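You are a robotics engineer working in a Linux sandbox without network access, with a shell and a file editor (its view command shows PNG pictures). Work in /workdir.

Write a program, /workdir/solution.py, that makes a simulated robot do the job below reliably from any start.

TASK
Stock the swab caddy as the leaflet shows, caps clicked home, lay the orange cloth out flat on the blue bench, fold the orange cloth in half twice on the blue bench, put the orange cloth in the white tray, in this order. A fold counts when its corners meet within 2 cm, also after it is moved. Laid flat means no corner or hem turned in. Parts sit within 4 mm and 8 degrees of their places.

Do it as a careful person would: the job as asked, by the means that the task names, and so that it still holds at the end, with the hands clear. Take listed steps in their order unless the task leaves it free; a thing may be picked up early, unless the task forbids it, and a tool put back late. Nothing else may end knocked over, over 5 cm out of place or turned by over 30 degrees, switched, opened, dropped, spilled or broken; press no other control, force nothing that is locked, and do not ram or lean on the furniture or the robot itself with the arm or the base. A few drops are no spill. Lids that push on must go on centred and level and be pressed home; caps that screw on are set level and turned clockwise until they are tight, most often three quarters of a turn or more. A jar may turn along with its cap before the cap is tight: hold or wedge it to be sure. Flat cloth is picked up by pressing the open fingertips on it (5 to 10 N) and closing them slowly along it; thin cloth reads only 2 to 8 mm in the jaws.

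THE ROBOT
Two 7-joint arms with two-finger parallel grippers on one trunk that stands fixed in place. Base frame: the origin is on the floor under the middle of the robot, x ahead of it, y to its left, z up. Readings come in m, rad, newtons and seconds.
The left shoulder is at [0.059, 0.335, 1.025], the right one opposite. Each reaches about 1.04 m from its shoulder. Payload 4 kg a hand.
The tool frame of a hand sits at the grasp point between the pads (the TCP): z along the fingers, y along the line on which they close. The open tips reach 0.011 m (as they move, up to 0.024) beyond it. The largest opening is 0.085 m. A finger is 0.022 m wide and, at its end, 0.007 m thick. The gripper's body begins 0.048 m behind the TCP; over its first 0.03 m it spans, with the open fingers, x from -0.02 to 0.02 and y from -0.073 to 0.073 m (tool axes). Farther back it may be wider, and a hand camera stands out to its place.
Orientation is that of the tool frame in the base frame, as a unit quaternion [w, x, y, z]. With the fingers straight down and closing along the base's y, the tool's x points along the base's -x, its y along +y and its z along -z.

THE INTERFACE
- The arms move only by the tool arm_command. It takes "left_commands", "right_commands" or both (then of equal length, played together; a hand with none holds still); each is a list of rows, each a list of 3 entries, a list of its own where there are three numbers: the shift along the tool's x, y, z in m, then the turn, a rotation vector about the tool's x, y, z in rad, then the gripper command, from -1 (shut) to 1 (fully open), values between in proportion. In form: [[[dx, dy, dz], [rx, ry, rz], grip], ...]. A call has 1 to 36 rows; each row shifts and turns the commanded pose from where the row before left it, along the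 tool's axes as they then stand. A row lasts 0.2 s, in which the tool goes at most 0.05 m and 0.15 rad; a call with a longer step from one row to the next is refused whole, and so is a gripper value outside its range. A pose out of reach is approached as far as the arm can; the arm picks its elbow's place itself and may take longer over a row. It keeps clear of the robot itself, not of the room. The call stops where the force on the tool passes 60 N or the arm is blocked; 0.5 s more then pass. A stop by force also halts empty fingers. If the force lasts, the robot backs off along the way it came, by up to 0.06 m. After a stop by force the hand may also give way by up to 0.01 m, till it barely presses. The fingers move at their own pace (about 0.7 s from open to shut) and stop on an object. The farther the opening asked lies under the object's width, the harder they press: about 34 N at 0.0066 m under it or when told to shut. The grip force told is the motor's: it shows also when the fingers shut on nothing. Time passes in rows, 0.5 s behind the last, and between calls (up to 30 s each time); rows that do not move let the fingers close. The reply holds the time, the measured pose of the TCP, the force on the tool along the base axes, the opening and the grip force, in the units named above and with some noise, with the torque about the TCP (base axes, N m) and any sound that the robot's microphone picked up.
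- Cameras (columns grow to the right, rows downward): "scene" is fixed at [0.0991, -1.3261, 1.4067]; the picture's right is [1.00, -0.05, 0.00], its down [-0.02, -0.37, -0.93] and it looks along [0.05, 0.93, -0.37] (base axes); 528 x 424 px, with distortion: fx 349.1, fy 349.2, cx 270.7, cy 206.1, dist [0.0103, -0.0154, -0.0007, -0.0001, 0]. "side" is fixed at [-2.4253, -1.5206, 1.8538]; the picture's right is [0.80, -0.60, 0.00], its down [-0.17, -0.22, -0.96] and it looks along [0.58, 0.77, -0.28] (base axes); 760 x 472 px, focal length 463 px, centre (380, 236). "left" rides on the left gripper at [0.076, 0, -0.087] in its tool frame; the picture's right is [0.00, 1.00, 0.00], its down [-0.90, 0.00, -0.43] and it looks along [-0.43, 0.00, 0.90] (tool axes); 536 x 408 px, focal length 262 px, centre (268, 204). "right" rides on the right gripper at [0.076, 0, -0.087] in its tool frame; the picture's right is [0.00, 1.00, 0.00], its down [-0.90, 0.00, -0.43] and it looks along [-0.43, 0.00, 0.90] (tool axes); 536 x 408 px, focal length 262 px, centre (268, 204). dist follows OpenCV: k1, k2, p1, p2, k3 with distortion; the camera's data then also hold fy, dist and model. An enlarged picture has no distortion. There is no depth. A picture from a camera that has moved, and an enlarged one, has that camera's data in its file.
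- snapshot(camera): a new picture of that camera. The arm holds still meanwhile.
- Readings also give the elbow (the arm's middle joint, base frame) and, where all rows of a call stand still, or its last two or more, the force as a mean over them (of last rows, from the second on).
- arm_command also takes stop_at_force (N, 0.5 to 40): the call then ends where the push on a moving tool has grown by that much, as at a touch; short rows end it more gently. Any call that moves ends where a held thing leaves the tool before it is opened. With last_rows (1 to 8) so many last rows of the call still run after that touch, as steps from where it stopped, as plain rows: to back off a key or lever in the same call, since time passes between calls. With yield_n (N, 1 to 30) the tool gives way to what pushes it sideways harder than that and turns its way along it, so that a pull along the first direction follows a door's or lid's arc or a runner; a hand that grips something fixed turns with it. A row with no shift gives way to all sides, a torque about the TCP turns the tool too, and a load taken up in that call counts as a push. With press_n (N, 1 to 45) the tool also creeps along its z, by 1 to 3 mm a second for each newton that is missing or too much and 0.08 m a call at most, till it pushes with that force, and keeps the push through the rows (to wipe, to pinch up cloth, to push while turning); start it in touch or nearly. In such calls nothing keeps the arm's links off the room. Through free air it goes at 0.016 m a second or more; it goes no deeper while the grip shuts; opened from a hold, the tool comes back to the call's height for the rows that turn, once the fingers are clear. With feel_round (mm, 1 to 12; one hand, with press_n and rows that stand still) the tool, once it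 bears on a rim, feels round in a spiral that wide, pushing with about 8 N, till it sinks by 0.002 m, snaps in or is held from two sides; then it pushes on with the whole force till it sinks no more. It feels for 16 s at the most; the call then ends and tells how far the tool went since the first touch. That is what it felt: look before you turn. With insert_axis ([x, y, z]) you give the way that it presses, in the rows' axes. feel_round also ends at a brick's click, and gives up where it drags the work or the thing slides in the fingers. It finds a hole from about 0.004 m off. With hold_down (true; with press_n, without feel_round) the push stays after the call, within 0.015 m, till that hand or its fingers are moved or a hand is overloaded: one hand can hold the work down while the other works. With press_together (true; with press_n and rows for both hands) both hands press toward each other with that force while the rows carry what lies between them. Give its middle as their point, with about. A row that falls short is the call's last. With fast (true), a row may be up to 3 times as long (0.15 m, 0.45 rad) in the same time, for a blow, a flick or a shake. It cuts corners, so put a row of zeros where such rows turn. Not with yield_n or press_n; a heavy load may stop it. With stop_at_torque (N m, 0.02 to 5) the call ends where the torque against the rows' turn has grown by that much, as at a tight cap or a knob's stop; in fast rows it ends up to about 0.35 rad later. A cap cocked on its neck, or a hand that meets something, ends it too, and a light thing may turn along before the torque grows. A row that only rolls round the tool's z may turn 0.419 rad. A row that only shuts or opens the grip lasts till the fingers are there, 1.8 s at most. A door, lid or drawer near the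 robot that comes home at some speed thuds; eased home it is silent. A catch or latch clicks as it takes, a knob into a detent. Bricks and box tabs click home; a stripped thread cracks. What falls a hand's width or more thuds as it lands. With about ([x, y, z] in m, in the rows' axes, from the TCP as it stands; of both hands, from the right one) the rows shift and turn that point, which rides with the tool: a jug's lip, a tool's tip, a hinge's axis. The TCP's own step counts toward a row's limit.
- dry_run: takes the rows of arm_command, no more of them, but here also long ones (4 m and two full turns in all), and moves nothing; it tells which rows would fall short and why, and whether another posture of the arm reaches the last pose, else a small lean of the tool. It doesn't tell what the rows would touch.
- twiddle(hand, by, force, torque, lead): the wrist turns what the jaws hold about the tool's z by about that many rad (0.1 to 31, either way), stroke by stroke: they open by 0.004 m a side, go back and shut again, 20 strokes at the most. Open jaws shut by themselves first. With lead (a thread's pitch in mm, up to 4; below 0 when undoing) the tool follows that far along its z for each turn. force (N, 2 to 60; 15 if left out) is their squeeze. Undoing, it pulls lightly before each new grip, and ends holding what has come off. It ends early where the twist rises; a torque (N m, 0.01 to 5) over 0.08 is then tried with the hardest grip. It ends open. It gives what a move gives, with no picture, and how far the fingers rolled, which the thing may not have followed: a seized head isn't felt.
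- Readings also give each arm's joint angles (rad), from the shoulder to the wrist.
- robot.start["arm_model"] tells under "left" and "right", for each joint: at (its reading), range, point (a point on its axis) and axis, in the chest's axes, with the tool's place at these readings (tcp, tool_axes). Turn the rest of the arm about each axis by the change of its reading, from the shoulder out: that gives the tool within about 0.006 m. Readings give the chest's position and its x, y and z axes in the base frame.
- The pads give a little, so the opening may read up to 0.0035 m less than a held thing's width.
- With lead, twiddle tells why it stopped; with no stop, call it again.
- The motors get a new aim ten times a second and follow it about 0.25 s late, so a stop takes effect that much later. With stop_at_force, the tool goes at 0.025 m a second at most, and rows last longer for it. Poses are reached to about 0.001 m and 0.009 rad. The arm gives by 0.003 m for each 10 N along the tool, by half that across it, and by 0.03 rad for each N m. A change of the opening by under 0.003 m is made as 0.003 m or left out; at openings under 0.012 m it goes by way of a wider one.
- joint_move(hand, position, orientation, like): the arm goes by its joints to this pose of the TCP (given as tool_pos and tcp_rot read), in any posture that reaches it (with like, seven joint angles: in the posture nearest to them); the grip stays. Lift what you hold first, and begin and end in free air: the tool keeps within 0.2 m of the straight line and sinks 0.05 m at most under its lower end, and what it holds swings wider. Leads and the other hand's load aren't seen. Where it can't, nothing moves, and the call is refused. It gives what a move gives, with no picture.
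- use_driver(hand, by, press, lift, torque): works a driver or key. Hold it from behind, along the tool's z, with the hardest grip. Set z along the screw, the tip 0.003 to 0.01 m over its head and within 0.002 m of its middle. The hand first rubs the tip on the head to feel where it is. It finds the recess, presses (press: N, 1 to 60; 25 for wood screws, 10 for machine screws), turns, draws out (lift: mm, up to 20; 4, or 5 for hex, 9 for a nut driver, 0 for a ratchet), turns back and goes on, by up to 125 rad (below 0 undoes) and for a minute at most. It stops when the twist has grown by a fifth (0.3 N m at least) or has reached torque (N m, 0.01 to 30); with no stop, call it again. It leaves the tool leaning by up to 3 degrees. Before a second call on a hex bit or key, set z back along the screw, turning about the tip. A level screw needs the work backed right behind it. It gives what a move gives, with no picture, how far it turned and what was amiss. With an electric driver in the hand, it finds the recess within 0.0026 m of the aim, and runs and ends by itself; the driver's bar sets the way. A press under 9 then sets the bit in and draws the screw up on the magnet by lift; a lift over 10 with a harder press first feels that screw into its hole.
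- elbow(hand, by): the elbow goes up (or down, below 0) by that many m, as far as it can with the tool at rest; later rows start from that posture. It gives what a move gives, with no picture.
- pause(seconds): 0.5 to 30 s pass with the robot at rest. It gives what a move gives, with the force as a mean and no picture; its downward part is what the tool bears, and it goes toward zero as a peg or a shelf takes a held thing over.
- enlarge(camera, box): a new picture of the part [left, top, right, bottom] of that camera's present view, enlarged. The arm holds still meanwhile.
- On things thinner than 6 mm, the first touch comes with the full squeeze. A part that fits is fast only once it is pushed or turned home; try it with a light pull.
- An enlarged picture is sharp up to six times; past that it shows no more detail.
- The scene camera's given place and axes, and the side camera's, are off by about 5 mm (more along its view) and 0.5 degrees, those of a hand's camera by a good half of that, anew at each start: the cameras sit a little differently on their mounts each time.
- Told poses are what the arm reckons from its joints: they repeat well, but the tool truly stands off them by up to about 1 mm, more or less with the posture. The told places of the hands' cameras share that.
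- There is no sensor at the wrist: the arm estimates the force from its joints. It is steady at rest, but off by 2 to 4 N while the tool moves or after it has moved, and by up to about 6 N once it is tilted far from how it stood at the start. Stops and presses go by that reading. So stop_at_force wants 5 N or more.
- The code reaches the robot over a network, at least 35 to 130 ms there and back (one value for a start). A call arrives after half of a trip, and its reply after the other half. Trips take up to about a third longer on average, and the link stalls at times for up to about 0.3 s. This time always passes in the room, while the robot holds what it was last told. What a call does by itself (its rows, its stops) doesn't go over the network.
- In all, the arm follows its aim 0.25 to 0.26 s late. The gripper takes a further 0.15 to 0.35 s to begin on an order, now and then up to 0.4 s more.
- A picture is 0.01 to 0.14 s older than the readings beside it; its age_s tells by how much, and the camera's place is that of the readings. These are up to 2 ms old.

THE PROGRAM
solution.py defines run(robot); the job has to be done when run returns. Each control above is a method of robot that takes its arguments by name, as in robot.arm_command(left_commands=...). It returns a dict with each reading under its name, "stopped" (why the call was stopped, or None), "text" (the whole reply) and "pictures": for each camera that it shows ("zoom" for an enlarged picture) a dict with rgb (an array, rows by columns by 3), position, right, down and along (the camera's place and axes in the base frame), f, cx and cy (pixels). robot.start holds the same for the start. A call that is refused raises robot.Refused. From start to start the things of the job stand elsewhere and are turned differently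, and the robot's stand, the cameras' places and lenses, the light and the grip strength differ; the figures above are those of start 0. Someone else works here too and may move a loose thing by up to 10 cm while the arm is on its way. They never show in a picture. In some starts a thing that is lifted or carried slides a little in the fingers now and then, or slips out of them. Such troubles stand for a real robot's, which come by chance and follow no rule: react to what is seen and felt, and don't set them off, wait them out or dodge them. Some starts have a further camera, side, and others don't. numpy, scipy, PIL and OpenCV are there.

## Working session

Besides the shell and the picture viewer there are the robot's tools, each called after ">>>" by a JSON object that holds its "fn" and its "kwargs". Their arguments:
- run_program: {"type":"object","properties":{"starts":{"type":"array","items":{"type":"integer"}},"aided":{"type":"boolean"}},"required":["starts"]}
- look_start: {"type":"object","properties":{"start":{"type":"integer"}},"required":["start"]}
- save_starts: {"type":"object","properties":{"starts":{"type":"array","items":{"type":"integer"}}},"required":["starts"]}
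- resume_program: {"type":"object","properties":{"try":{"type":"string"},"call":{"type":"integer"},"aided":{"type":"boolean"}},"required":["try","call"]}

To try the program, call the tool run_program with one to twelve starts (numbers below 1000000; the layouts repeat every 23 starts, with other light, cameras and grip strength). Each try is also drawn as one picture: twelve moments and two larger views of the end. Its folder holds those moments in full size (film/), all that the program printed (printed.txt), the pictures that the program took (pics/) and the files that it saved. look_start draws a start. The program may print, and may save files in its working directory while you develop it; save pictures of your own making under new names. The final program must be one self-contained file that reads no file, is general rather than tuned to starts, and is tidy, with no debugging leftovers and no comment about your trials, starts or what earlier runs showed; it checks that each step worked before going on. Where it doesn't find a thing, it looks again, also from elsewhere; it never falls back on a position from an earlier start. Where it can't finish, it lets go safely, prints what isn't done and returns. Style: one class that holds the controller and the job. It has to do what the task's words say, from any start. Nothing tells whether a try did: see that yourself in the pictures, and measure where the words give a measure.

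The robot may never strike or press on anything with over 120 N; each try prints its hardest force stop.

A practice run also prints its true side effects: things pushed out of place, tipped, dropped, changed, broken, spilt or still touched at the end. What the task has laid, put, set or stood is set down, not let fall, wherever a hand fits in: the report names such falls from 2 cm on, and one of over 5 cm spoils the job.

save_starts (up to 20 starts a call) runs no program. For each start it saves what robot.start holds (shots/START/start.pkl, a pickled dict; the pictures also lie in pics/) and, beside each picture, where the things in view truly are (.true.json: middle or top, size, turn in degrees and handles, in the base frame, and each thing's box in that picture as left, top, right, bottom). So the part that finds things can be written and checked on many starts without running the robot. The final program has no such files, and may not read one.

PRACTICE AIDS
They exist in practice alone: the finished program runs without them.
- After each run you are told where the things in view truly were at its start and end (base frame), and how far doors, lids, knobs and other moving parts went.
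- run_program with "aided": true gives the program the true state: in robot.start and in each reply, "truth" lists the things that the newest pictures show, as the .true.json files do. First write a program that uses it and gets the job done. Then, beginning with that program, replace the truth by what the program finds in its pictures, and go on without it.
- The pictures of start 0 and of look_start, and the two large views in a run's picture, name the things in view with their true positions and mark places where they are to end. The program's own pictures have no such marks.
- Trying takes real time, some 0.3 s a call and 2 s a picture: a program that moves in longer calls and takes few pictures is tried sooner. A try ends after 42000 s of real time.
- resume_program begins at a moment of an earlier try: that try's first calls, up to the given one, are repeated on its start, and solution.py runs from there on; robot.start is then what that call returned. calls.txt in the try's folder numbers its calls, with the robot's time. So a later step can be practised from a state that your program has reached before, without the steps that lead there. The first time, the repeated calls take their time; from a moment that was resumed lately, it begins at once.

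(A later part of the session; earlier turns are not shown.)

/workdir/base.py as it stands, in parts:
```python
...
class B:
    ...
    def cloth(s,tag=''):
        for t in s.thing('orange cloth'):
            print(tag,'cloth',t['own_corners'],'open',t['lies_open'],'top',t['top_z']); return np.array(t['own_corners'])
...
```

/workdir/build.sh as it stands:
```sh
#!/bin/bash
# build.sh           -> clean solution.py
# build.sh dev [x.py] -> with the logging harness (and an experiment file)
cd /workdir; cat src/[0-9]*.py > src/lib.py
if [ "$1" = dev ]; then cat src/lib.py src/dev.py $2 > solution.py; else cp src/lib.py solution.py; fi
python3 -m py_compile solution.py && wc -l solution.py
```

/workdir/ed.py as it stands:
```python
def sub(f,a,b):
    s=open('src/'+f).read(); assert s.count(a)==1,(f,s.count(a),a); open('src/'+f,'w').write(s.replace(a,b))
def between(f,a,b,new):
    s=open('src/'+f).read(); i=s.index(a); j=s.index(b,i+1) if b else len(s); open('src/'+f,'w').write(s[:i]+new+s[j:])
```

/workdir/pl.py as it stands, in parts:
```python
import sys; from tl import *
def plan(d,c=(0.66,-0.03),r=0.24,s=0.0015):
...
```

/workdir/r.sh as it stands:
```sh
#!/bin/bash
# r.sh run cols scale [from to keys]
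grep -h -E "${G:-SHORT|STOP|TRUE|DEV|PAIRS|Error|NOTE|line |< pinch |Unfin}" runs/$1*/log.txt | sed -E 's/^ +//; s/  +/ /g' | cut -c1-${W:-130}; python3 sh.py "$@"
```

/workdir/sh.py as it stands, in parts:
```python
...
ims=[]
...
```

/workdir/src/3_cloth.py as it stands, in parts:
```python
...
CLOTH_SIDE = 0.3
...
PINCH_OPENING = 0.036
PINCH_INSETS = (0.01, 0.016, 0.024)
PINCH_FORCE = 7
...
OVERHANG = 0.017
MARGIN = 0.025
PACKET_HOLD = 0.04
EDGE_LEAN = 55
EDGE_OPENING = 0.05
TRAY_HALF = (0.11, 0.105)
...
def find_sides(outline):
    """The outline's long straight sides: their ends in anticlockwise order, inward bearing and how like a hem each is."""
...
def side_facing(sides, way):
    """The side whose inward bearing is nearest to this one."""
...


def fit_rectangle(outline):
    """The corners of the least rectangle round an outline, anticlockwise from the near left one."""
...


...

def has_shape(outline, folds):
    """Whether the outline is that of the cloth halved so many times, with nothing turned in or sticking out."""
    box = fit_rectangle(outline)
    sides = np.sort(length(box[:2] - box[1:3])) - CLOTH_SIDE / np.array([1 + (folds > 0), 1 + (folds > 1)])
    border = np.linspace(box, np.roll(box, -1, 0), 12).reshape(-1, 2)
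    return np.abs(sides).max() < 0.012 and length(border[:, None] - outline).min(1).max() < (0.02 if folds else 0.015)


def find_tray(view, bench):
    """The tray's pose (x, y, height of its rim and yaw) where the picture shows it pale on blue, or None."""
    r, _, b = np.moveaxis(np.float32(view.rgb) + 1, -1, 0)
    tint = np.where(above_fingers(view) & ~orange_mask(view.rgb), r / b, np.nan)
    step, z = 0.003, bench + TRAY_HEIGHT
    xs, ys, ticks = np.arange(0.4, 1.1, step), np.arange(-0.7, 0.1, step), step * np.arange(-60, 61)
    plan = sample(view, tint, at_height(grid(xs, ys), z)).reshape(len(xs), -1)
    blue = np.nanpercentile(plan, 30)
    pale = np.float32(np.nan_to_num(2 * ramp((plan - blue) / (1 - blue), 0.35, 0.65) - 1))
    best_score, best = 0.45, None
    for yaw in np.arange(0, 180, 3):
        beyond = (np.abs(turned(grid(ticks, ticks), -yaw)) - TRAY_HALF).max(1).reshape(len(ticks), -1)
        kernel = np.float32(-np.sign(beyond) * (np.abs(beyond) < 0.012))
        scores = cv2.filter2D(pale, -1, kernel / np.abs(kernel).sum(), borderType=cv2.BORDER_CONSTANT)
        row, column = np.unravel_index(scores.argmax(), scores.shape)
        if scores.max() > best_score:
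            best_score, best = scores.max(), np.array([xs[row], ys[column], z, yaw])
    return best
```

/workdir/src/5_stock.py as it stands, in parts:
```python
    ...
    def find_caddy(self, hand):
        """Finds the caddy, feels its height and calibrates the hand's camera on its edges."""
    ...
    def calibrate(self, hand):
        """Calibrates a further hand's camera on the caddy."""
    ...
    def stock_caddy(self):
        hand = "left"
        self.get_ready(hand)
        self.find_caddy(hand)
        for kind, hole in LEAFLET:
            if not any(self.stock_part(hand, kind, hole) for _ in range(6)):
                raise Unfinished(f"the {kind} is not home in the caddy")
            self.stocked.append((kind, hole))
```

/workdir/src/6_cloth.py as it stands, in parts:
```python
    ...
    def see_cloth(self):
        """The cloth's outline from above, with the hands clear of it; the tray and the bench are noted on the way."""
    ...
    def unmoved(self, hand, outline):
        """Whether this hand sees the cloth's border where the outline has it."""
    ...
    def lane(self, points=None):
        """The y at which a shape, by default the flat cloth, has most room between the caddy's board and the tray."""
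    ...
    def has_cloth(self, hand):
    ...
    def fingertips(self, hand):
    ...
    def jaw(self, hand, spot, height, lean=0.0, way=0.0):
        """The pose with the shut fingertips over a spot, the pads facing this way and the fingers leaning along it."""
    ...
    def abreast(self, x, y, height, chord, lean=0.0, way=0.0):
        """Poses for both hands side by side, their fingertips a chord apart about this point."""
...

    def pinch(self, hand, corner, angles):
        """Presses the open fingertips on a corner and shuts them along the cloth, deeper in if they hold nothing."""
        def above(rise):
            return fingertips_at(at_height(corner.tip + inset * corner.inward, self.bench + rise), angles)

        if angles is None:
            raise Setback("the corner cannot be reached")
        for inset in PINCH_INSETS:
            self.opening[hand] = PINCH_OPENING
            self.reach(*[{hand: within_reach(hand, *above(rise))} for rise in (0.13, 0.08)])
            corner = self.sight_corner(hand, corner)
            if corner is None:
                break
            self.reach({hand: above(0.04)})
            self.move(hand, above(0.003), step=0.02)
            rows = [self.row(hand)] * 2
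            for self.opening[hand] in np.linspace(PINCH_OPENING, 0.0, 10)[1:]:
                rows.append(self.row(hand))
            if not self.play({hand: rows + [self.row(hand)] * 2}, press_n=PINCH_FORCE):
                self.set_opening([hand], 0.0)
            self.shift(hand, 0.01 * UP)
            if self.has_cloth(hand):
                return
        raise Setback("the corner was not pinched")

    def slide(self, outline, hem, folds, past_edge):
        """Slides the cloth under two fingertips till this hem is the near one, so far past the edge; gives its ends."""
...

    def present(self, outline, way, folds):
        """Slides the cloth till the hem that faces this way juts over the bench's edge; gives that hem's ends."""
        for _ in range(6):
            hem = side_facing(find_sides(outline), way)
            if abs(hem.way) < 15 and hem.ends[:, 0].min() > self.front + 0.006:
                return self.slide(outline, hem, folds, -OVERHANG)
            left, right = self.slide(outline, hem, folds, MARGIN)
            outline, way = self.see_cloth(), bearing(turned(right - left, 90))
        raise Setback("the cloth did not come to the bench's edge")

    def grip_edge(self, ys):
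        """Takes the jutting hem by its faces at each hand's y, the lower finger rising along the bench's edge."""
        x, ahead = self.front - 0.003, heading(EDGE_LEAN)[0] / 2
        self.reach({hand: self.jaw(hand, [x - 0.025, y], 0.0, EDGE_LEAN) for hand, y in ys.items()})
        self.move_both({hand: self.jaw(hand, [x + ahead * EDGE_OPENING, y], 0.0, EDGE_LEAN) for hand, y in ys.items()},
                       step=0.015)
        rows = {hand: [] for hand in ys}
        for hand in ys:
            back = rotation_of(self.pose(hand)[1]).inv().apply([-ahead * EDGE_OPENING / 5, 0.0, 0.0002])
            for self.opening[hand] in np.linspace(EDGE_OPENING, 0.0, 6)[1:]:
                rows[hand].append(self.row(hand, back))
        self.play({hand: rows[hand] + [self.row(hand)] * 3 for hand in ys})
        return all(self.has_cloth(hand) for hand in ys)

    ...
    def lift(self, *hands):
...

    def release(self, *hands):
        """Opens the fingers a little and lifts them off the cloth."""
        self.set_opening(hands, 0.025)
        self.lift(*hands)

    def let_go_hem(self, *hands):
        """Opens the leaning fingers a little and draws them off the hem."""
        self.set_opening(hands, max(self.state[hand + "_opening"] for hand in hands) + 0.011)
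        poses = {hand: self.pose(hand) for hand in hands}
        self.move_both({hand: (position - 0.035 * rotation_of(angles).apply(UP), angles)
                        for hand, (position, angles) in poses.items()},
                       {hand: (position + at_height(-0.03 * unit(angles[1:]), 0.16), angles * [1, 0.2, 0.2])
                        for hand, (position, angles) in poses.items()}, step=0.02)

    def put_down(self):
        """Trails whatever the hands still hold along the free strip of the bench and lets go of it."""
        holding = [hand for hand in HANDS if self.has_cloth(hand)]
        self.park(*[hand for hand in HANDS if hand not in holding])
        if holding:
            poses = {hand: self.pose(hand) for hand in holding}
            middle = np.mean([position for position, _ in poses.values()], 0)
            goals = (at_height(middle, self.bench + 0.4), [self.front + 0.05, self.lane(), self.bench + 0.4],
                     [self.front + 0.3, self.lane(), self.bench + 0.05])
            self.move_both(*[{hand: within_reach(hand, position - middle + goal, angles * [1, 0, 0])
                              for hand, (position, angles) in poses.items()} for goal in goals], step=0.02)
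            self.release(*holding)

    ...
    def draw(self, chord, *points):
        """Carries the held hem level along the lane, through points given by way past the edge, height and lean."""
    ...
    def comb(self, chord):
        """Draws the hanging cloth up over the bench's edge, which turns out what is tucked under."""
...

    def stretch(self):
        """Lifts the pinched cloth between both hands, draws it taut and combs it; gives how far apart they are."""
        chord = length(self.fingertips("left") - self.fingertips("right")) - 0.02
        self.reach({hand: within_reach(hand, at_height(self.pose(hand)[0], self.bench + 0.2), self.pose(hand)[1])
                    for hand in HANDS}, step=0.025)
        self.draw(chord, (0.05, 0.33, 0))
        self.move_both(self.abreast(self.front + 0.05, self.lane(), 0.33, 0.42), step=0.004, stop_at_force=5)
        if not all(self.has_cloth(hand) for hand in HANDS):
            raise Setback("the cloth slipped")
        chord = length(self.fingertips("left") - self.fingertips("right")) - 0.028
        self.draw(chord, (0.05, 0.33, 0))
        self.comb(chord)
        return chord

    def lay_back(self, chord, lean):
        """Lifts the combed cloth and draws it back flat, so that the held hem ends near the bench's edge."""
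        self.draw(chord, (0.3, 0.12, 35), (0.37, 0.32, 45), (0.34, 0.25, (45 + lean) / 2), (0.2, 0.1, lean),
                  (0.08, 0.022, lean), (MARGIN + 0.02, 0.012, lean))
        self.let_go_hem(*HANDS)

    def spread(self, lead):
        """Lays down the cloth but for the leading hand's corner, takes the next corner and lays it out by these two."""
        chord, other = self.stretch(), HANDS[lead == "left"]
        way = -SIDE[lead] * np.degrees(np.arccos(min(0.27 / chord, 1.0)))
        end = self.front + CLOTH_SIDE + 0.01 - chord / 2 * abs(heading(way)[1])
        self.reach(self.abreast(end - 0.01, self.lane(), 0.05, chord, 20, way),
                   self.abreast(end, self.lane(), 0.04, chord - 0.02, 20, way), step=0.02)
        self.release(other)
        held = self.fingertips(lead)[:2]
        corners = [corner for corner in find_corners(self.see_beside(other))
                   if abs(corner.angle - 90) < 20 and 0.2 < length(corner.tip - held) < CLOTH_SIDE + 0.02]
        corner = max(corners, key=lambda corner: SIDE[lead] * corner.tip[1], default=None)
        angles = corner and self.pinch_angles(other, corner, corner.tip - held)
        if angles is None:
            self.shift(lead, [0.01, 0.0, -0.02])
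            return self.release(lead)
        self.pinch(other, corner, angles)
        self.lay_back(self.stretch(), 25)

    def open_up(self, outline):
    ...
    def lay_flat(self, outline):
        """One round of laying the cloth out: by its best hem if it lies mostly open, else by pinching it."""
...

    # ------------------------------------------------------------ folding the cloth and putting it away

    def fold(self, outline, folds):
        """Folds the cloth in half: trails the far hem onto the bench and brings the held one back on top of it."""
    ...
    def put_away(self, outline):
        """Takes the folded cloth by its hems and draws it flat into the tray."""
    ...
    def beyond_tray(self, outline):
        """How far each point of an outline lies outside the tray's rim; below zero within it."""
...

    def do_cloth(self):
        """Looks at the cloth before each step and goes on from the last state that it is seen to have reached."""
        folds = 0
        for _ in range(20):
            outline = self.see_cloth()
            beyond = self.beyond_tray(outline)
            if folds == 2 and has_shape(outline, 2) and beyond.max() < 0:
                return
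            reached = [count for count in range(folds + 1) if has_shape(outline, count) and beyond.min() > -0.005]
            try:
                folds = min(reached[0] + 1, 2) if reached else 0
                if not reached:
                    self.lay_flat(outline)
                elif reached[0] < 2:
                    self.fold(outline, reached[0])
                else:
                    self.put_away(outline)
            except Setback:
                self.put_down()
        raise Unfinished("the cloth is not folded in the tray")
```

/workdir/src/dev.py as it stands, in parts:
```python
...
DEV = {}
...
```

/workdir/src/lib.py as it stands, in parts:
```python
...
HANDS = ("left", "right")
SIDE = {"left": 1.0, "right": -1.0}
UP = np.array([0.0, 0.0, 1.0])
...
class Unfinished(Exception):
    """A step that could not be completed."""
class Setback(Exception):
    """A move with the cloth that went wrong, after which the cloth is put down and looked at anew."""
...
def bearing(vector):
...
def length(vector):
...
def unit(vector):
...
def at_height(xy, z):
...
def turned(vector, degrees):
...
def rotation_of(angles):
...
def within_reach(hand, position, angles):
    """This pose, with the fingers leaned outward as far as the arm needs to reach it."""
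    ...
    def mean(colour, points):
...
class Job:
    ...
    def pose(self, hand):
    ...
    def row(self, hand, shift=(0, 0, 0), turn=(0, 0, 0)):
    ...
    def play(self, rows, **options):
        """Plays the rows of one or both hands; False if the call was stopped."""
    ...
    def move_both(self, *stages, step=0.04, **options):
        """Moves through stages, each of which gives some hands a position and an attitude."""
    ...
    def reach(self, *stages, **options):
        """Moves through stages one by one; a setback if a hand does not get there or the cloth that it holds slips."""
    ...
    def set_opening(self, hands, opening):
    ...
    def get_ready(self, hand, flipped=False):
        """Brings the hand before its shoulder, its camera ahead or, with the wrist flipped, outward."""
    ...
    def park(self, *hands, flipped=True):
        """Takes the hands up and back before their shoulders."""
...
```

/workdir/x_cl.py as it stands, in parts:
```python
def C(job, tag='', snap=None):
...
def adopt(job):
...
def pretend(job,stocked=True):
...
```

```bash
cd /workdir; cp src/6_cloth.py old/6_cloth_057.py; cat > t.py <<'EOF'
from ed import *
sub('3_cloth.py','PINCH_INSETS = (0.01, 0.016, 0.024)','PINCH_INSETS = (0.012, 0.017, 0.024)')
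sub('3_cloth.py','PACKET_HOLD = 0.04\n','PACKET_HOLD = 0.04\nHEM_CHORD = 0.26\n')
between('3_cloth.py','def has_shape','def find_tray','''def has_shape(outline, folds, slack=0.0):
    """Whether the outline is that of the cloth halved so many times, with nothing turned in or sticking out."""
    box = fit_rectangle(outline)
    sides = np.sort(length(box[:2] - box[1:3])) - CLOTH_SIDE / np.array([1 + (folds > 0), 1 + (folds > 1)])
    gap = length(np.linspace(box, np.roll(box, -1, 0), 12).reshape(-1, 1, 2) - outline).min(1).max()
    return np.abs(sides).max() < 0.012 + slack / 3 and gap < (0.02 if folds else 0.012) + slack


''')
f='6_cloth.py'
sub(f,'def pinch(self, hand, corner, angles):','def pinch(self, hand, corner, angles, insets=PINCH_INSETS):')
sub(f,'for inset in PINCH_INSETS:','for inset in insets:')
between(f,'    def present(','    def grip_edge','''    def square_up(self, outline, way, folds):
        """Slides the cloth till the hem that faces this way lies along the bench's edge; gives the outline and hem."""
        for _ in range(6):
            hem = side_facing(find_sides(outline), way)
            if abs(hem.way) < 15 and hem.ends[:, 0].min() > self.front + 0.006:
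                return outline, hem
            left, right = self.slide(outline, hem, folds, MARGIN)
            outline, way = self.see_cloth(), bearing(turned(right - left, 90))
        raise Setback("the cloth did not come to the bench's edge")

    def present(self, outline, way, folds):
        """Slides the cloth till the hem that faces this way juts over the bench's edge; gives that hem's ends."""
        return self.slide(*self.square_up(outline, way, folds), folds, -OVERHANG)

''')
between(f,'    def release(','    def put_down','''    def release(self, *hands):
        """Opens the fingers and lifts them off the cloth."""
        self.set_opening(hands, EDGE_OPENING)
        self.lift(*hands)

    def let_go_hem(self, *hands):
        """Opens the leaning fingers by raising the upper one, and draws them off the hem."""
        rows = {hand: [] for hand in hands}
        for hand in hands:
            rise = [0.0, 0.003 * np.sign(rotation_of(self.pose(hand)[1]).apply([0.0, 1.0, 0.0])[2]), 0.0]
            for count, self.opening[hand] in enumerate(np.linspace(0.014, 0.038, 5)):
                rows[hand] += [self.row(hand, rise)] if count else [self.row(hand)] * 3
        self.play(rows)
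        poses = {hand: self.pose(hand) for hand in hands}
        self.move_both({hand: (position - 0.035 * rotation_of(angles).apply(UP), angles)
                        for hand, (position, angles) in poses.items()},
                       {hand: (position + at_height(-0.03 * unit(angles[1:]), 0.16), angles * [1, 0.2, 0.2])
                        for hand, (position, angles) in poses.items()}, step=0.02)

''')
between(f,'    def stretch(','    def lay_back','''    def hoist(self, chord):
        """Lifts the cloth that both hands have pinched and holds it up between them."""
        self.reach({hand: within_reach(hand, at_height(self.pose(hand)[0], self.bench + 0.2), self.pose(hand)[1])
                    for hand in HANDS}, step=0.025)
        self.draw(chord, (0.05, 0.33, 0))

    def stretch(self):
        """Hoists the cloth and draws it taut, then slackens it a little; gives how far apart the fingertips are."""
        self.hoist(length(self.fingertips("left") - self.fingertips("right")) - 0.02)
        self.move_both(self.abreast(self.front + 0.05, self.lane(), 0.33, 0.42), step=0.004, stop_at_force=5)
        if not all(self.has_cloth(hand) for hand in HANDS):
            raise Setback("the cloth slipped")
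        chord = length(self.fingertips("left") - self.fingertips("right")) - 0.028
        self.draw(chord, (0.05, 0.33, 0))
        return chord

''')
sub(f,'''HANDS[lead == "left"]
        way = -SIDE[lead]''','''HANDS[lead == "left"]
        self.comb(chord)
        way = -SIDE[lead]''')
sub(f,'''        self.pinch(other, corner, angles)
        self.lay_back(self.stretch(), 25)
''','''        self.pinch(other, corner, angles, PINCH_INSETS[1:])
        self.hoist(HEM_CHORD)
        self.comb(HEM_CHORD)
        self.lay_back(HEM_CHORD, 25)
''')
sub(f,'''    # ------------------------------------------------------------ folding the cloth''','''    def smooth(self, outline):
        """Wipes each corner of the open cloth outward while the other hand holds down the opposite one."""
        def over(hand, inset, height):
            inward = unit(corners.mean(0) - tips[hand])
            return {hand: self.jaw(hand, tips[hand] + inset * inward, height, 30, bearing(inward * np.sign(inward[0])))}

        outline, _ = self.square_up(outline, 0, 0)
        corners = fit_rectangle(outline)
        self.opening.update(left=0.0, right=0.0)
        self.park("right")
        for tips in (dict(zip(HANDS, corners[[0, 2]])), dict(zip(HANDS, corners[[3, 1]]))):
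            self.reach(*[{**over("left", 0.07, height), **over("right", 0.07, height)} for height in (0.12, 0.03)])
            if not all(self.unmoved(hand, outline) for hand in HANDS):
                raise Setback("the cloth has moved")
            self.move_both({**over("left", 0.07, 0.005), **over("right", 0.07, 0.005)}, step=0.012)
            for holder, hand in (HANDS, HANDS[::-1]):
                self.move_both(over(holder, 0.07 if holder == "left" else 0.03, -0.003), step=0.005)
                self.move_both(over(hand, 0.07, 0.004), over(hand, 0.008, 0.004), over(hand, 0.03, 0.004), step=0.012)
            self.lift(*HANDS)

    # ------------------------------------------------------------ folding the cloth''')
between(f,'    def do_cloth',None,'''    def do_cloth(self):
        """Looks at the cloth before each step and goes on from the last state that it is seen to have reached."""
        folds, smoothed = 0, False
        for _ in range(20):
            outline = self.see_cloth()
            beyond = self.beyond_tray(outline)
            if folds == 2 and has_shape(outline, 2) and beyond.max() < 0:
                return
            reached = [count for count in range(folds + 1) if has_shape(outline, count) and beyond.min() > -0.005]
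            try:
                if not smoothed and has_shape(outline, 0, 0.025):
                    self.smooth(outline)
                    smoothed = True
                elif not reached:
                    folds, smoothed = 0, False
                    self.lay_flat(outline)
                elif reached[0] < 2:
                    folds = reached[0] + 1
                    self.fold(outline, reached[0])
                else:
                    self.put_away(outline)
            except Setback:
                self.put_down()
        raise Unfinished("the cloth is not folded in the tray")
''')
sub('5_stock.py','''        self.get_ready(hand)
        self.find_caddy(hand)
''','''        for each in HANDS:
            self.get_ready(each)
        self.find_caddy(hand)
        self.park(hand, flipped=False)
        self.calibrate("right")
''')
EOF
python3 t.py
cat > x1.py <<'EOF'
def main(job):
    pretend(job,False); adopt(job); job.flipped.update(left=True,right=True); job.front=0.51
    job.smooth(job.see_cloth()); job.see_cloth()
DEV.update(main=main,first=163)
EOF
./build.sh dev "x_cl.py x1.py x2.py"; cat x2.py; tail -3 runs/057_start1/calls.txt
```

```text
1677 solution.py
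DEV['joints']=1
163 370.6 s snapshot
164 371.6 s joint_move
165 374.9 s joint_move
```

```bash
cd /workdir; cat > t.py <<'EOF'
from ed import *
f='6_cloth.py'
sub(f,'''                self.move_both(over(holder, 0.07 if holder == "left" else 0.03, -0.003), step=0.005)
                self.move_both(over(hand, 0.07, 0.004), over(hand, 0.008, 0.004), over(hand, 0.03, 0.004), step=0.012)
''','''                self.play({holder: [self.row(holder)] * 5}, press_n=6, hold_down=True)
                self.move_both(over(hand, 0.07, 0.003), over(hand, 0.014, 0.003), step=0.012)
''')
EOF
python3 t.py; ./build.sh dev "x_cl.py x1.py x2.py"
```

```text
1677 solution.py
```

>>> {"fn": "resume_program", "kwargs": {"try": "057_start1", "call": 163, "aided": true}}

```text
start 1: the program ran to its end; ended at 430 s after 36 calls; force stops 0; side effects: none; picture: runs/058_start1/film.png
truly, at the start (base frame, m): alcohol spray middle [0.685, 0.375, 0.799], turned -90.0 degrees; swab tube middle [0.6, 0.375, 0.785], turned -90.0 degrees; swab tube middle [0.6, 0.325, 0.785], turned -90.0 degrees; inspection torch middle [0.685, 0.25, 0.79], turned -90.0 degrees; die brush middle [0.689, 0.19, 0.754], turned -90.0 degrees; test strip vial middle [0.733, 0.33, 0.776], turned -90.0 degrees; spray cap middle [0.685, 0.312, 0.762], turned -90.0 degrees; test swab middle [0.6, 0.257, 0.786], turned -90.0 degrees; test swab middle [0.603, 0.204, 0.786], turned -90.0 degrees; orange cloth middle [0.745, -0.082, 0.76], its own corners [[0.823, -0.037, 0.741], [0.801, -0.12, 0.741], [0.777, -0.111, 0.785], [0.708, 0.019, 0.741]], 24% lying open; blue bench top [0.81, 0.05, 0.74], turned -90.0 degrees; white tray top [0.743, -0.4, 0.744], turned -65.0 degrees; caddy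 board middle [0.71, 0.29, 0.769], turned -90.0 degrees; swab caddy middle [0.81, 0.29, 0.765], turned -90.0 degrees; cloth tray middle [0.743, -0.4, 0.752], turned -65.0 degrees
truly, at the end (base frame, m): alcohol spray middle [0.685, 0.375, 0.799], turned -90.0 degrees; swab tube middle [0.6, 0.375, 0.785], turned -90.0 degrees; swab tube middle [0.6, 0.325, 0.785], turned -90.0 degrees; inspection torch middle [0.685, 0.25, 0.79], turned -90.0 degrees; die brush middle [0.689, 0.19, 0.754], turned -90.0 degrees; test strip vial middle [0.733, 0.33, 0.776], turned -90.0 degrees; spray cap middle [0.685, 0.312, 0.762], turned -90.0 degrees; test swab middle [0.6, 0.257, 0.786], turned -90.0 degrees; test swab middle [0.603, 0.204, 0.786], turned -90.0 degrees; orange cloth middle [0.725, 0.028, 0.743], its own corners [[0.865, -0.115, 0.744], [0.584, -0.11, 0.741], [0.576, 0.16, 0.741], [0.852, 0.162, 0.741]], 85% lying open; blue bench top [0.81, 0.05, 0.74], turned -90.0 degrees; white tray top [0.743, -0.4, 0.744], turned -65.0 degrees; caddy board middle [0.71, 0.29, 0.769], turned -90.0 degrees; swab caddy middle [0.81, 0.29, 0.765], turned -90.0 degrees
truly, parts that move: pink mailer front wall turns from 90 (shut) to 0 (open) degrees: 0 at the start, 0 to 0 on the way, 0 at the end
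```

```bash
cd /workdir; sed -E 's/^ +//; s/  +/ /g' runs/058_start1/log.txt | grep -vE "get_ready|unmoved" | cut -c1-230; python3 sh.py 058 3 0.7
```

```text
> see_cloth
#164 t369.2 l [0.4801, 0.2999, 1.02] F[0.3, 0.7, -0.5] op 0.0000 Q[-0.9 0.5 -1.4 1.7 -2.5 -1.2 1.4]
#165 t372.6 r [0.4804, -0.3002, 1.0202] F[2.0, -0.6, 1.0] op 0.0851 Q[-0.9 0.6 -1.5 1.7 -2.4 -1.2 1.4]
#166 t375.1 r [0.5903, -0.0293, 1.1083] F[-0.8, -2.3, 2.2] op 0.0851 Q[ 0.1 0.8 -1.3 0.9 -2.1 -1.7 2.1]
#168 pic 0168_see_cloth
< see_cloth <(575, 2)>
TRUE seen [[827,-160,7],[534,-159,1],[542,132,1],[829,130,1]] open 1 top 13 
NOTE area 0.944 sides [296. 294. 296. 294.] gaps [11. 5. 5. 11.] front 0.510 lane -0.025
> smooth <(575, 2)>
> square_up <(575, 2)> 0 0
< square_up (<(575, 2)>, {ends=[[ 0.536 0.1328] [ 0.5346 -0.1568]] way=-0.288 flaw=0.0145})
#169 t380.0 r [0.4802, -0.3, 1.0201] F[1.1, -0.9, 2.1] op 0.0851 Q[-0.9 0.6 -1.5 1.7 -2.4 -1.3 1.3]
#170 t383.1 l [0.5746, 0.0946, 0.8814] F[0.0, 1.2, -0.7] op 0.0000 r [0.7692, -0.1015, 0.8806] F[0.0, -1.8, 1.7] op 0.0000 Q[-0.4 0.8 -1.1 1.9 -2. -0.5 1. ] Q[ 0.4 1.2 -0.6 0.6 -2. -1.4 0. ]
#171 t385.1 l [0.5753, 0.0962, 0.792] F[0.5, 1.1, -0.2] op 0.0000 r [0.7694, -0.1015, 0.7911] F[0.9, -2.3, 2.3] op 0.0000 Q[-0.2 0.9 -0.8 1.9 -1.6 -0.3 0.7] Q[ 0.3 1.3 -0.6 0.7 -2. -1.3 -0.1]
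#176 t388.9 l [0.575, 0.0956, 0.7657] F[1.0, 1.8, 0.8] op 0.0000 r [0.7694, -0.1025, 0.7654] F[0.3, -2.5, 2.6] op 0.0000 Q[-0.2 1. -0.8 1.9 -1.4 -0.3 0.5] Q[ 0.3 1.3 -0.6 0.7 -2. -1.3 -0.1]
#177 t390.4 l [0.5771, 0.0945, 0.7645] F[-0.4, 1.8, 4.4] op 0.0000 press_n=6 Q[-0.2 1. -0.8 1.9 -1.3 -0.3 0.5]
#178 t392.2 r [0.8092, -0.1419, 0.7641] F[1.8, -1.0, 2.6] op 0.0000 Q[ 0.3 1.4 -0.6 0.6 -2. -1.3 0. ]
#179 t393.8 r [0.8114, -0.1438, 0.763] F[-0.6, 0.1, 6.4] op 0.0000 press_n=6 Q[ 0.3 1.4 -0.6 0.5 -2. -1.3 0. ]
#180 t395.6 l [0.5376, 0.1335, 0.7644] F[3.1, -1.5, 3.3] op 0.0000 Q[-0.4 1. -0.9 2.1 -1.1 -0.4 0.3]
#181 t398.0 l [0.5351, 0.1347, 0.8211] F[0.2, 0.9, -0.2] op 0.0000 r [0.811, -0.1443, 0.8191] F[-0.2, -2.1, 1.6] op 0.0000 Q[-0.3 0.8 -0.8 2.1 -1.6 -0.2 0.7] Q[ 0.3 1.3 -0.6 0.5 -2. -1.3 0.1]
#182 t401.6 l [0.7708, 0.078, 0.88] F[0.5, 1.7, -0.5] op 0.0000 r [0.574, -0.1186, 0.881] F[1.1, -1.0, 1.7] op 0.0000 Q[ 0.5 1.2 -0.5 0.5 -2.2 -1.4 0.1] Q[-0.5 0.9 -1.2 1.9 -1.9 -0.6 1. ]
#183 t403.6 l [0.7712, 0.077, 0.7921] F[1.0, 1.8, -0.9] op 0.0000 r [0.5738, -0.1183, 0.7908] F[-0.8, -1.5, 0.2] op 0.0000 Q[ 0.4 1.3 -0.4 0.6 -2.1 -1.3 -0.1] Q[-0.4 1. -1. 1.9 -1.5 -0.4 0.7]
#188 t407.3 l [0.7711, 0.0767, 0.766] F[0.5, 1.6, -0.9] op 0.0000 r [0.5733, -0.118, 0.7658] F[-2.3, -1.6, 3.2] op 0.0000 Q[ 0.4 1.3 -0.4 0.6 -2.1 -1.2 -0.1] Q[-0.3 1.1 -0.9 1.9 -1.3 -0.5 0.6]
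#189 t408.9 l [0.7765, 0.079, 0.7646] F[-1.2, 1.1, 6.1] op 0.0000 press_n=6 Q[ 0.4 1.3 -0.4 0.6 -2.1 -1.2 -0.1]
#190 t410.6 r [0.5345, -0.1576, 0.7642] F[0.4, -1.4, 2.4] op 0.0000 Q[-0.5 1.1 -1. 2.1 -1.2 -0.5 0.4]
#191 t412.2 r [0.5352, -0.1571, 0.7635] F[0.6, -0.9, 6.6] op 0.0000 press_n=6 Q[-0.5 1.1 -1. 2.1 -1.2 -0.5 0.4]
#192 t414.1 l [0.8089, 0.1146, 0.7646] F[-2.7, -0.9, 7.7] op 0.0000 Q[ 0.4 1.4 -0.5 0.5 -2.1 -1.2 0. ]
#193 t416.7 l [0.8088, 0.1189, 0.8151] F[1.3, 2.1, -0.1] op 0.0000 r [0.5356, -0.1556, 0.8209] F[1.4, 0.0, 0.1] op 0.0000 Q[ 0.4 1.3 -0.5 0.5 -2.1 -1.3 0.1] Q[-0.5 0.9 -1. 2.1 -1.5 -0.4 0.7]
< smooth None
> see_cloth
#194 t418.8 l [0.8091, 0.119, 0.9605] F[1.8, 2.0, -1.2] op 0.0851 r [0.5367, -0.1563, 0.96] F[-0.6, 0.5, 2.0] op 0.0851 Q[ 0.4 1.1 -0.5 0.6 -2.1 -1.4 0.1] Q[-0.7 0.8 -1.4 1.9 -2.1 -0.7 1.2]
#195 t423.3 l [0.4803, 0.3006, 1.0204] F[-0.3, 0.3, -0.8] op 0.0851 Q[-0.9 0.5 -1.4 1.7 -2.5 -1.2 1.4]
#196 t426.3 r [0.4797, -0.2997, 1.02] F[1.2, -1.1, 3.3] op 0.0851 Q[-0.9 0.6 -1.5 1.7 -2.4 -1.3 1.3]
#197 t428.9 r [0.591, -0.0302, 1.1093] F[0.5, -1.0, 4.0] op 0.0851 Q[ 0.1 0.8 -1.3 0.9 -2.1 -1.7 2.1]
#199 pic 0199_see_cloth
< see_cloth <(551, 2)>
TRUE seen [[865,-115,4],[584,-110,1],[576,160,1],[852,162,1]] open 0.85 top 20 
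NOTE area 0.815 sides [282. 286. 282. 286.] gaps [ 8. 13. 5. 18.] front 0.510 lane -0.025
```

View /workdir/v/m.png

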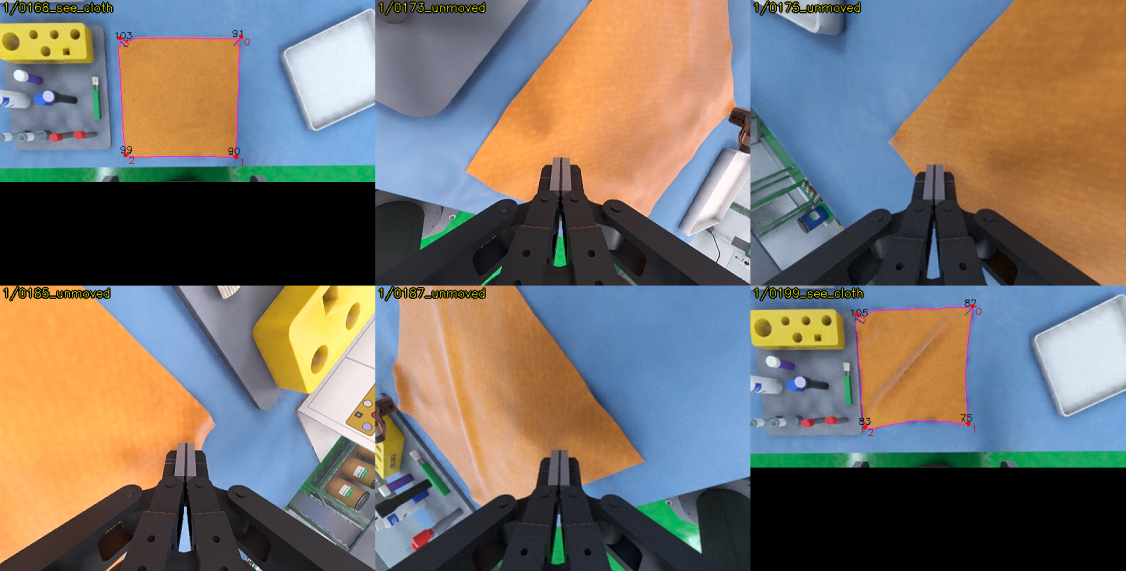

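```bash
cd /workdir; cat > t.py <<'EOF'
from ed import *
f='6_cloth.py'
between(f,'''            self.move_both({**over("left", 0.07, 0.005)''','''            self.lift(*HANDS)

    # ---''','''            self.move_both({**over("left", 0.07, 0.009), **over("right", 0.07, 0.009)}, step=0.012)
            self.hold_down("left")
            for hand in HANDS[::-1]:
                self.move_both(over(hand, 0.07, 0.009), over(hand, 0.014, 0.009), step=0.012)
                self.hold_down(hand)
''')
sub(f,'''    def smooth(self''','''    def hold_down(self, hand):
        self.play({hand: [self.row(hand)] * 5}, press_n=6, hold_down=True)

    def smooth(self''')
EOF
python3 t.py; cat > x1.py <<'EOF'
def main(job):
    pretend(job,False); adopt(job); job.flipped.update(left=True,right=True); job.front=0.51
    job.do_cloth()
DEV.update(main=main,first=163)
EOF
./build.sh dev "x_cl.py x1.py"
```

```text
1680 solution.py
```

>>> {"fn": "resume_program", "kwargs": {"try": "057_start1", "call": 163, "aided": true}}

```text
start 1: the program ran to its end; ended at 1190 s after 465 calls; force stops 0; side effects: none; picture: runs/059_start1/film.png
truly, at the start (base frame, m): alcohol spray middle [0.685, 0.375, 0.799], turned -90.0 degrees; swab tube middle [0.6, 0.375, 0.785], turned -90.0 degrees; swab tube middle [0.6, 0.325, 0.785], turned -90.0 degrees; inspection torch middle [0.685, 0.25, 0.79], turned -90.0 degrees; die brush middle [0.689, 0.19, 0.754], turned -90.0 degrees; test strip vial middle [0.733, 0.33, 0.776], turned -90.0 degrees; spray cap middle [0.685, 0.312, 0.762], turned -90.0 degrees; test swab middle [0.6, 0.257, 0.786], turned -90.0 degrees; test swab middle [0.603, 0.204, 0.786], turned -90.0 degrees; orange cloth middle [0.745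, -0.082, 0.76], its own corners [[0.823, -0.037, 0.741], [0.801, -0.12, 0.741], [0.777, -0.111, 0.785], [0.708, 0.019, 0.741]], 24% lying open; blue bench top [0.81, 0.05, 0.74], turned -90.0 degrees; white tray top [0.743, -0.4, 0.744], turned -65.0 degrees; caddy board middle [0.71, 0.29, 0.769], turned -90.0 degrees; swab caddy middle [0.81, 0.29, 0.765], turned -90.0 degrees; cloth tray middle [0.743, -0.4, 0.752], turned -65.0 degrees
truly, at the end (base frame, m): alcohol spray middle [0.685, 0.375, 0.799], turned -90.0 degrees; inspection torch middle [0.685, 0.25, 0.79], turned -90.0 degrees; die brush middle [0.689, 0.19, 0.754], turned -90.0 degrees; test strip vial middle [0.733, 0.33, 0.776], turned -90.0 degrees; spray cap middle [0.685, 0.312, 0.762], turned -90.0 degrees; orange cloth middle [0.744, -0.407, 0.75], its own corners [[0.708, -0.496, 0.752], [0.702, -0.495, 0.745], [0.706, -0.492, 0.747], [0.706, -0.494, 0.748]], 25% lying open; blue bench top [0.81, 0.05, 0.74], turned -90.0 degrees; white tray top [0.743, -0.4, 0.744], turned -65.0 degrees; caddy board middle [0.71, 0.29, 0.769], turned -90.0 degrees; cloth tray middle [0.743, -0.4, 0.752], turned -65.0 degrees; swab caddy middle [0.81, 0.29, 0.765], turned -90.0 degrees
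truly, parts that move: pink mailer front wall turns from 90 (shut) to 0 (open) degrees: 0 at the start, 0 to 0 on the way, 0 at the end
```

```bash
cd /workdir; G="SHORT|STOP|TRUE|PAIRS|Error|NOTE|^> [a-r]|^> s[mq]|Unfin" W=120 ./r.sh 059 4 0.6 0 0 2>/dev/null; python3 pl.py 059 7 0.55
```

```text
TRUE seen [[827,-160,7],[534,-159,1],[542,132,1],[829,130,1]] open 1 top 13 
NOTE area 0.943 sides [296. 294. 296. 294.] gaps [11. 4. 5. 12.] front 0.510 lane -0.025
> smooth <(574, 2)>
TRUE seen [[872,-122,6],[576,-124,1],[580,163,1],[857,165,1]] open 0.96 top 20 
NOTE area 0.932 sides [296. 296. 296. 296.] gaps [13. 5. 5. 23.] front 0.510 lane -0.025
> lay_flat <(570, 2)>
TRUE seen [[835,-177,5],[539,-172,1],[546,122,1],[838,115,1]] open 0.99 top 13 
NOTE area 0.953 sides [296. 297. 296. 297.] gaps [ 7. 4. 5. 12.] front 0.510 lane -0.025
> smooth <(580, 2)>
TRUE seen [[871,-140,5],[574,-128,1],[588,163,1],[875,152,1]] open 0.99 top 17 
NOTE area 0.953 sides [298. 296. 298. 296.] gaps [10. 4. 4. 16.] front 0.510 lane -0.025
> lay_flat <(579, 2)>
TRUE seen [[579,-183,5],[876,-169,1],[860,125,5],[589,96,32]] open 1 top 32 
NOTE area 0.950 sides [296. 297. 296. 297.] gaps [26. 5. 5. 4.] front 0.510 lane -0.025
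> smooth <(577, 2)>
NOTE Setback the cloth has moved
> put_down
TRUE seen [[500,-54,-58],[725,-119,1],[789,147,3],[527,159,30]] open 0.76 top 34 
NOTE area 0.704 sides [280. 273. 280. 273.] gaps [48. 44. 4. 9.] front 0.510 lane -0.025
> lay_flat <(511, 2)>
TRUE seen [[494,89,-5],[557,-186,1],[837,-120,6],[761,95,31]] open 0.87 top 31 
NOTE area 0.820 sides [285. 290. 285. 290.] gaps [10. 2. 5. 58.] front 0.510 lane -0.025
TRUE seen [[525,109,5],[543,-181,1],[830,-149,6],[779,100,31]] open 0.89 top 31 
NOTE area 0.846 sides [288. 290. 288. 290.] gaps [ 9. 2. 7. 36.] front 0.510 lane -0.025
TRUE seen [[530,115,5],[550,-177,1],[841,-159,2],[812,121,30]] open 1 top 30 
NOTE area 0.941 sides [294. 295. 294. 295.] gaps [ 5. 4. 5. 11.] front 0.510 lane -0.025
> smooth <(578, 2)>
TRUE seen [[567,159,6],[580,-135,1],[873,-120,1],[848,163,21]] open 0.97 top 21 
NOTE area 0.934 sides [293. 295. 293. 295.] gaps [ 4. 4. 5. 10.] front 0.510 lane -0.025
> fold <(579, 2)> 0
TRUE seen [[566,121,5],[563,-172,3],[568,-171,1],[565,121,1]] open 0.52 top 14 
NOTE area 0.473 sides [300. 147. 300. 147.] gaps [9. 5. 3. 5.] front 0.510 lane -0.025
> fold <(436, 2)> 1
TRUE seen [[535,-84,5],[828,-103,3],[828,-99,1],[535,-84,1]] open 0.51 top 14 
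NOTE area 0.470 sides [148. 297. 148. 297.] gaps [3. 9. 4. 3.] front 0.510 lane -0.025
TRUE seen [[565,-113,8],[568,-114,1],[566,-107,2],[566,-110,4]] open 0.27 top 18 
PAIRS 3/8 3/4 3/5 7/7 6/9 4/5
NOTE area 0.242 sides [150. 150. 150. 150.] gaps [5. 4. 4. 3.] front 0.510 lane -0.025
> put_away <(293, 2)>
TRUE seen [[708,-496,12],[702,-495,5],[706,-492,7],[706,-494,8]] open 0.25 top 27 
PAIRS 6/9 2/2 3/5 5/5 4/7 4/5
NOTE area 0.239 sides [153. 152. 153. 152.] gaps [ 9. 11. 9. 5.] front 0.510 lane -0.025
```

View /workdir/v/m.png

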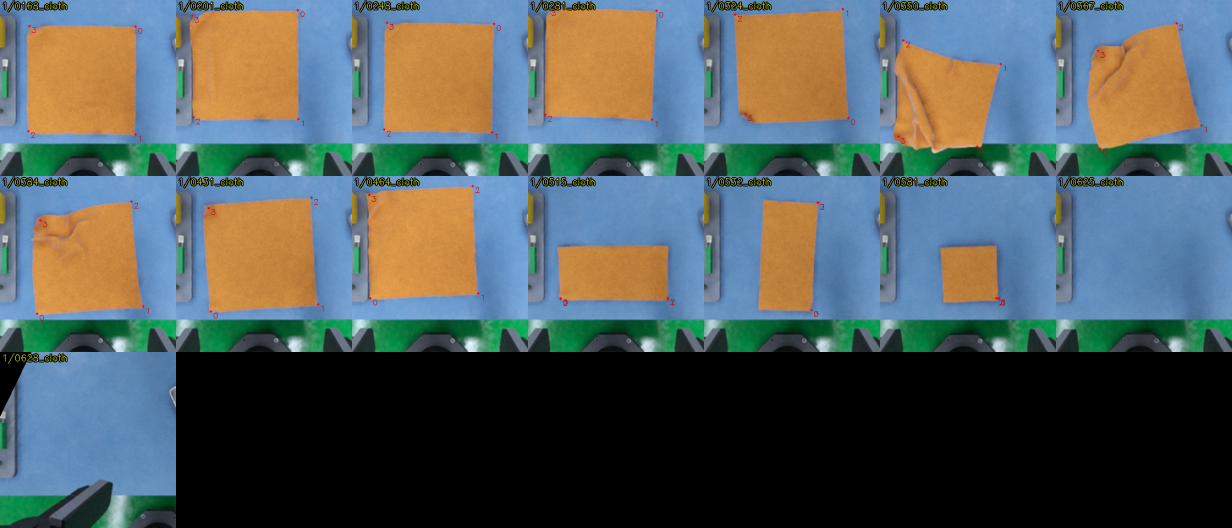

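```bash
cd /workdir; cat > t.py <<'EOF'
from ed import *
f='6_cloth.py'
between(f,'''            self.hold_down("left")''','''            self.lift(*HANDS)

    # ---''','''            for holder, hand in (HANDS, HANDS[::-1]):
                self.hold_down(holder)
                self.move_both(over(hand, 0.07, 0.009), over(hand, 0.018, 0.009), step=0.012)
                self.hold_down(hand)
                self.move_both(over(hand, 0.018, 0.03), over(hand, 0.07, 0.03), over(hand, 0.07, 0.009), step=0.02)
''')
EOF
python3 t.py; cat > x1.py <<'EOF'
def tip(job,tag):
    job.robot.enlarge(camera='scene',box=[350,165,450,265]); return C(job,tag)
def main(job):
    pretend(job,False); adopt(job); job.flipped.update(left=True,right=True); job.front=0.51
    DEV['after_hold_down']=lambda r,job,h: tip(job,h)
    job.smooth(job.see_cloth()); job.see_cloth()
DEV.update(main=main,first=163)
EOF
./build.sh dev "x_cl.py x1.py"
```

```text
1684 solution.py
```

>>> {"fn": "resume_program", "kwargs": {"try": "057_start1", "call": 163, "aided": true}}

```text
start 1: the program ran to its end; ended at 442 s after 52 calls; force stops 0; side effects: none; picture: runs/060_start1/film.png
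truly, at the start (base frame, m): alcohol spray middle [0.685, 0.375, 0.799], turned -90.0 degrees; swab tube middle [0.6, 0.375, 0.785], turned -90.0 degrees; swab tube middle [0.6, 0.325, 0.785], turned -90.0 degrees; inspection torch middle [0.685, 0.25, 0.79], turned -90.0 degrees; die brush middle [0.689, 0.19, 0.754], turned -90.0 degrees; test strip vial middle [0.733, 0.33, 0.776], turned -90.0 degrees; spray cap middle [0.685, 0.312, 0.762], turned -90.0 degrees; test swab middle [0.6, 0.257, 0.786], turned -90.0 degrees; test swab middle [0.603, 0.204, 0.786], turned -90.0 degrees; orange cloth middle [0.745, -0.082, 0.76], its own corners [[0.823, -0.037, 0.741], [0.801, -0.12, 0.741], [0.777, -0.111, 0.785], [0.708, 0.019, 0.741]], 24% lying open; blue bench top [0.81, 0.05, 0.74], turned -90.0 degrees; white tray top [0.743, -0.4, 0.744], turned -65.0 degrees; caddy board middle [0.71, 0.29, 0.769], turned -90.0 degrees; swab caddy middle [0.81, 0.29, 0.765], turned -90.0 degrees; cloth tray middle [0.743, -0.4, 0.752], turned -65.0 degrees
truly, at the end (base frame, m): alcohol spray middle [0.685, 0.375, 0.799], turned -90.0 degrees; swab tube middle [0.6, 0.375, 0.785], turned -90.0 degrees; swab tube middle [0.6, 0.325, 0.785], turned -90.0 degrees; inspection torch middle [0.685, 0.25, 0.79], turned -90.0 degrees; die brush middle [0.689, 0.19, 0.754], turned -90.0 degrees; test strip vial middle [0.733, 0.33, 0.776], turned -90.0 degrees; spray cap middle [0.685, 0.312, 0.762], turned -90.0 degrees; test swab middle [0.6, 0.257, 0.786], turned -90.0 degrees; test swab middle [0.603, 0.204, 0.786], turned -90.0 degrees; orange cloth middle [0.702, 0.004, 0.741], its own corners [[0.84, -0.135, 0.746], [0.553, -0.145, 0.741], [0.566, 0.14, 0.741],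 [0.85, 0.149, 0.741]], 95% lying open; blue bench top [0.81, 0.05, 0.74], turned -90.0 degrees; white tray top [0.743, -0.4, 0.744], turned -65.0 degrees; caddy board middle [0.71, 0.29, 0.769], turned -90.0 degrees; swab caddy middle [0.81, 0.29, 0.765], turned -90.0 degrees
truly, parts that move: pink mailer front wall turns from 90 (shut) to 0 (open) degrees: 0 at the start, 0 to 0 on the way, 0 at the end; pink mailer right outer wall turns from 90 (shut) to 0 (open) degrees: -0 at the start, -0 to -0 on the way, -0 at the end; pink mailer right front ear turns from 90 (shut) to 0 (open) degrees: -0 at the start, -0 to -0 on the way, -0 at the end
```

```bash
cd /workdir; sed -E 's/^ +//; s/  +/ /g' runs/060_start1/log.txt | grep -E "press_n|TRUE|NOTE" | cut -c1-130; python3 sh.py 060 4 0.6 0 999 top,see_cloth
```

```text
TRUE seen [[827,-160,7],[534,-159,1],[542,132,1],[829,130,1]] open 1 top 13 
NOTE area 0.943 sides [296. 295. 296. 295.] gaps [10. 5. 6. 12.] front 0.510 lane -0.025
#177 t389.1 l [0.5781, 0.093, 0.7645] F[1.4, 2.3, 2.8] op 0.0000 press_n=6 
TRUE left [[827,-160,8],[534,-159,1],[542,131,1],[829,130,1]] open 1 top 13 
#180 t392.7 r [0.809, -0.1425, 0.7634] F[2.1, -1.0, 4.3] op 0.0000 press_n=6 
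TRUE right [[830,-161,1],[534,-159,1],[543,131,1],[829,130,1]] open 1 top 13 
#183 t396.4 r [0.7747, -0.1059, 0.7628] F[-0.8, 2.6, 5.4] op 0.0000 press_n=6 
TRUE right [[831,-162,6],[535,-160,1],[543,131,1],[829,130,1]] open 1 top 14 
#186 t399.9 l [0.5407, 0.1291, 0.7648] F[-0.3, 2.7, 4.0] op 0.0000 press_n=6 
TRUE left [[831,-163,6],[536,-160,1],[544,128,0],[828,130,1]] open 1 top 14 
#197 t414.2 l [0.7767, 0.0812, 0.7648] F[-0.5, 1.5, 5.3] op 0.0000 press_n=6 
TRUE left [[832,-161,6],[537,-159,1],[545,133,1],[829,130,1]] open 1 top 18 
#200 t417.9 r [0.5377, -0.1538, 0.7666] F[-0.7, -2.9, 1.7] op 0.0000 press_n=6 
TRUE right [[832,-161,6],[538,-158,1],[546,134,1],[830,130,1]] open 0.99 top 18 
#203 t421.6 r [0.5758, -0.1169, 0.766] F[0.7, -2.4, 1.9] op 0.0000 press_n=6 
TRUE right [[832,-161,6],[538,-158,1],[546,134,1],[830,130,1]] open 0.99 top 18 
#206 t425.1 l [0.8071, 0.1139, 0.7648] F[-1.5, -1.5, 5.2] op 0.0000 press_n=6 
TRUE left [[846,-125,6],[554,-143,1],[575,146,1],[855,154,1]] open 0.94 top 21 
TRUE seen [[840,-135,6],[553,-145,1],[566,140,1],[850,149,1]] open 0.95 top 11 
NOTE area 0.891 sides [297. 295. 297. 295.] gaps [23. 3. 15. 8.] front 0.510 lane -0.025
```

View /workdir/v/m.png

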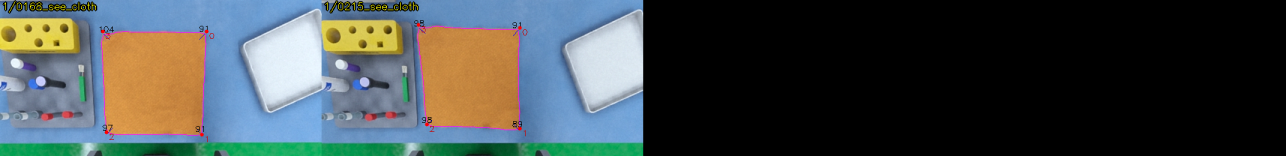

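```bash
cd /workdir; cat > t.py <<'EOF'
from ed import *
f='6_cloth.py'
between(f,'''            self.move_both({**over("left", 0.07, 0.009)''','''            self.lift(*HANDS)

    # ---''','''            for holder, hand in (HANDS, HANDS[::-1]):
                self.move_both(over(holder, 0.07, 0.03), over(holder, 0.07, 0.007), step=0.015)
                self.hold_down(holder)
                self.move_both(over(hand, 0.07, 0.024), over(hand, 0.022, 0.007), step=0.008)
                self.hold_down(hand)
                self.move_both(over(hand, 0.022, 0.03), step=0.015)
''')
sub(f,'[self.row(hand)] * 5}, press_n=6, hold_down=True','[self.row(hand)] * 7}, press_n=9, hold_down=True')
sub(f,'''                self.move_both(over(hand, 0.07, 0.024), over(hand, 0.022, 0.007), step=0.008)
''','''                self.move_both(over(hand, 0.07, 0.024), over(hand, 0.022, 0.007), step=0.008)
''')
EOF
python3 t.py; sed -i "s/DEV\['after_hold_down'\]=lambda r,job,h: tip(job,h)/DEV['after_hold_down']=lambda r,job,h: tip(job,h)/" x1.py; ./build.sh dev "x_cl.py x1.py"
```

```text
1684 solution.py
```

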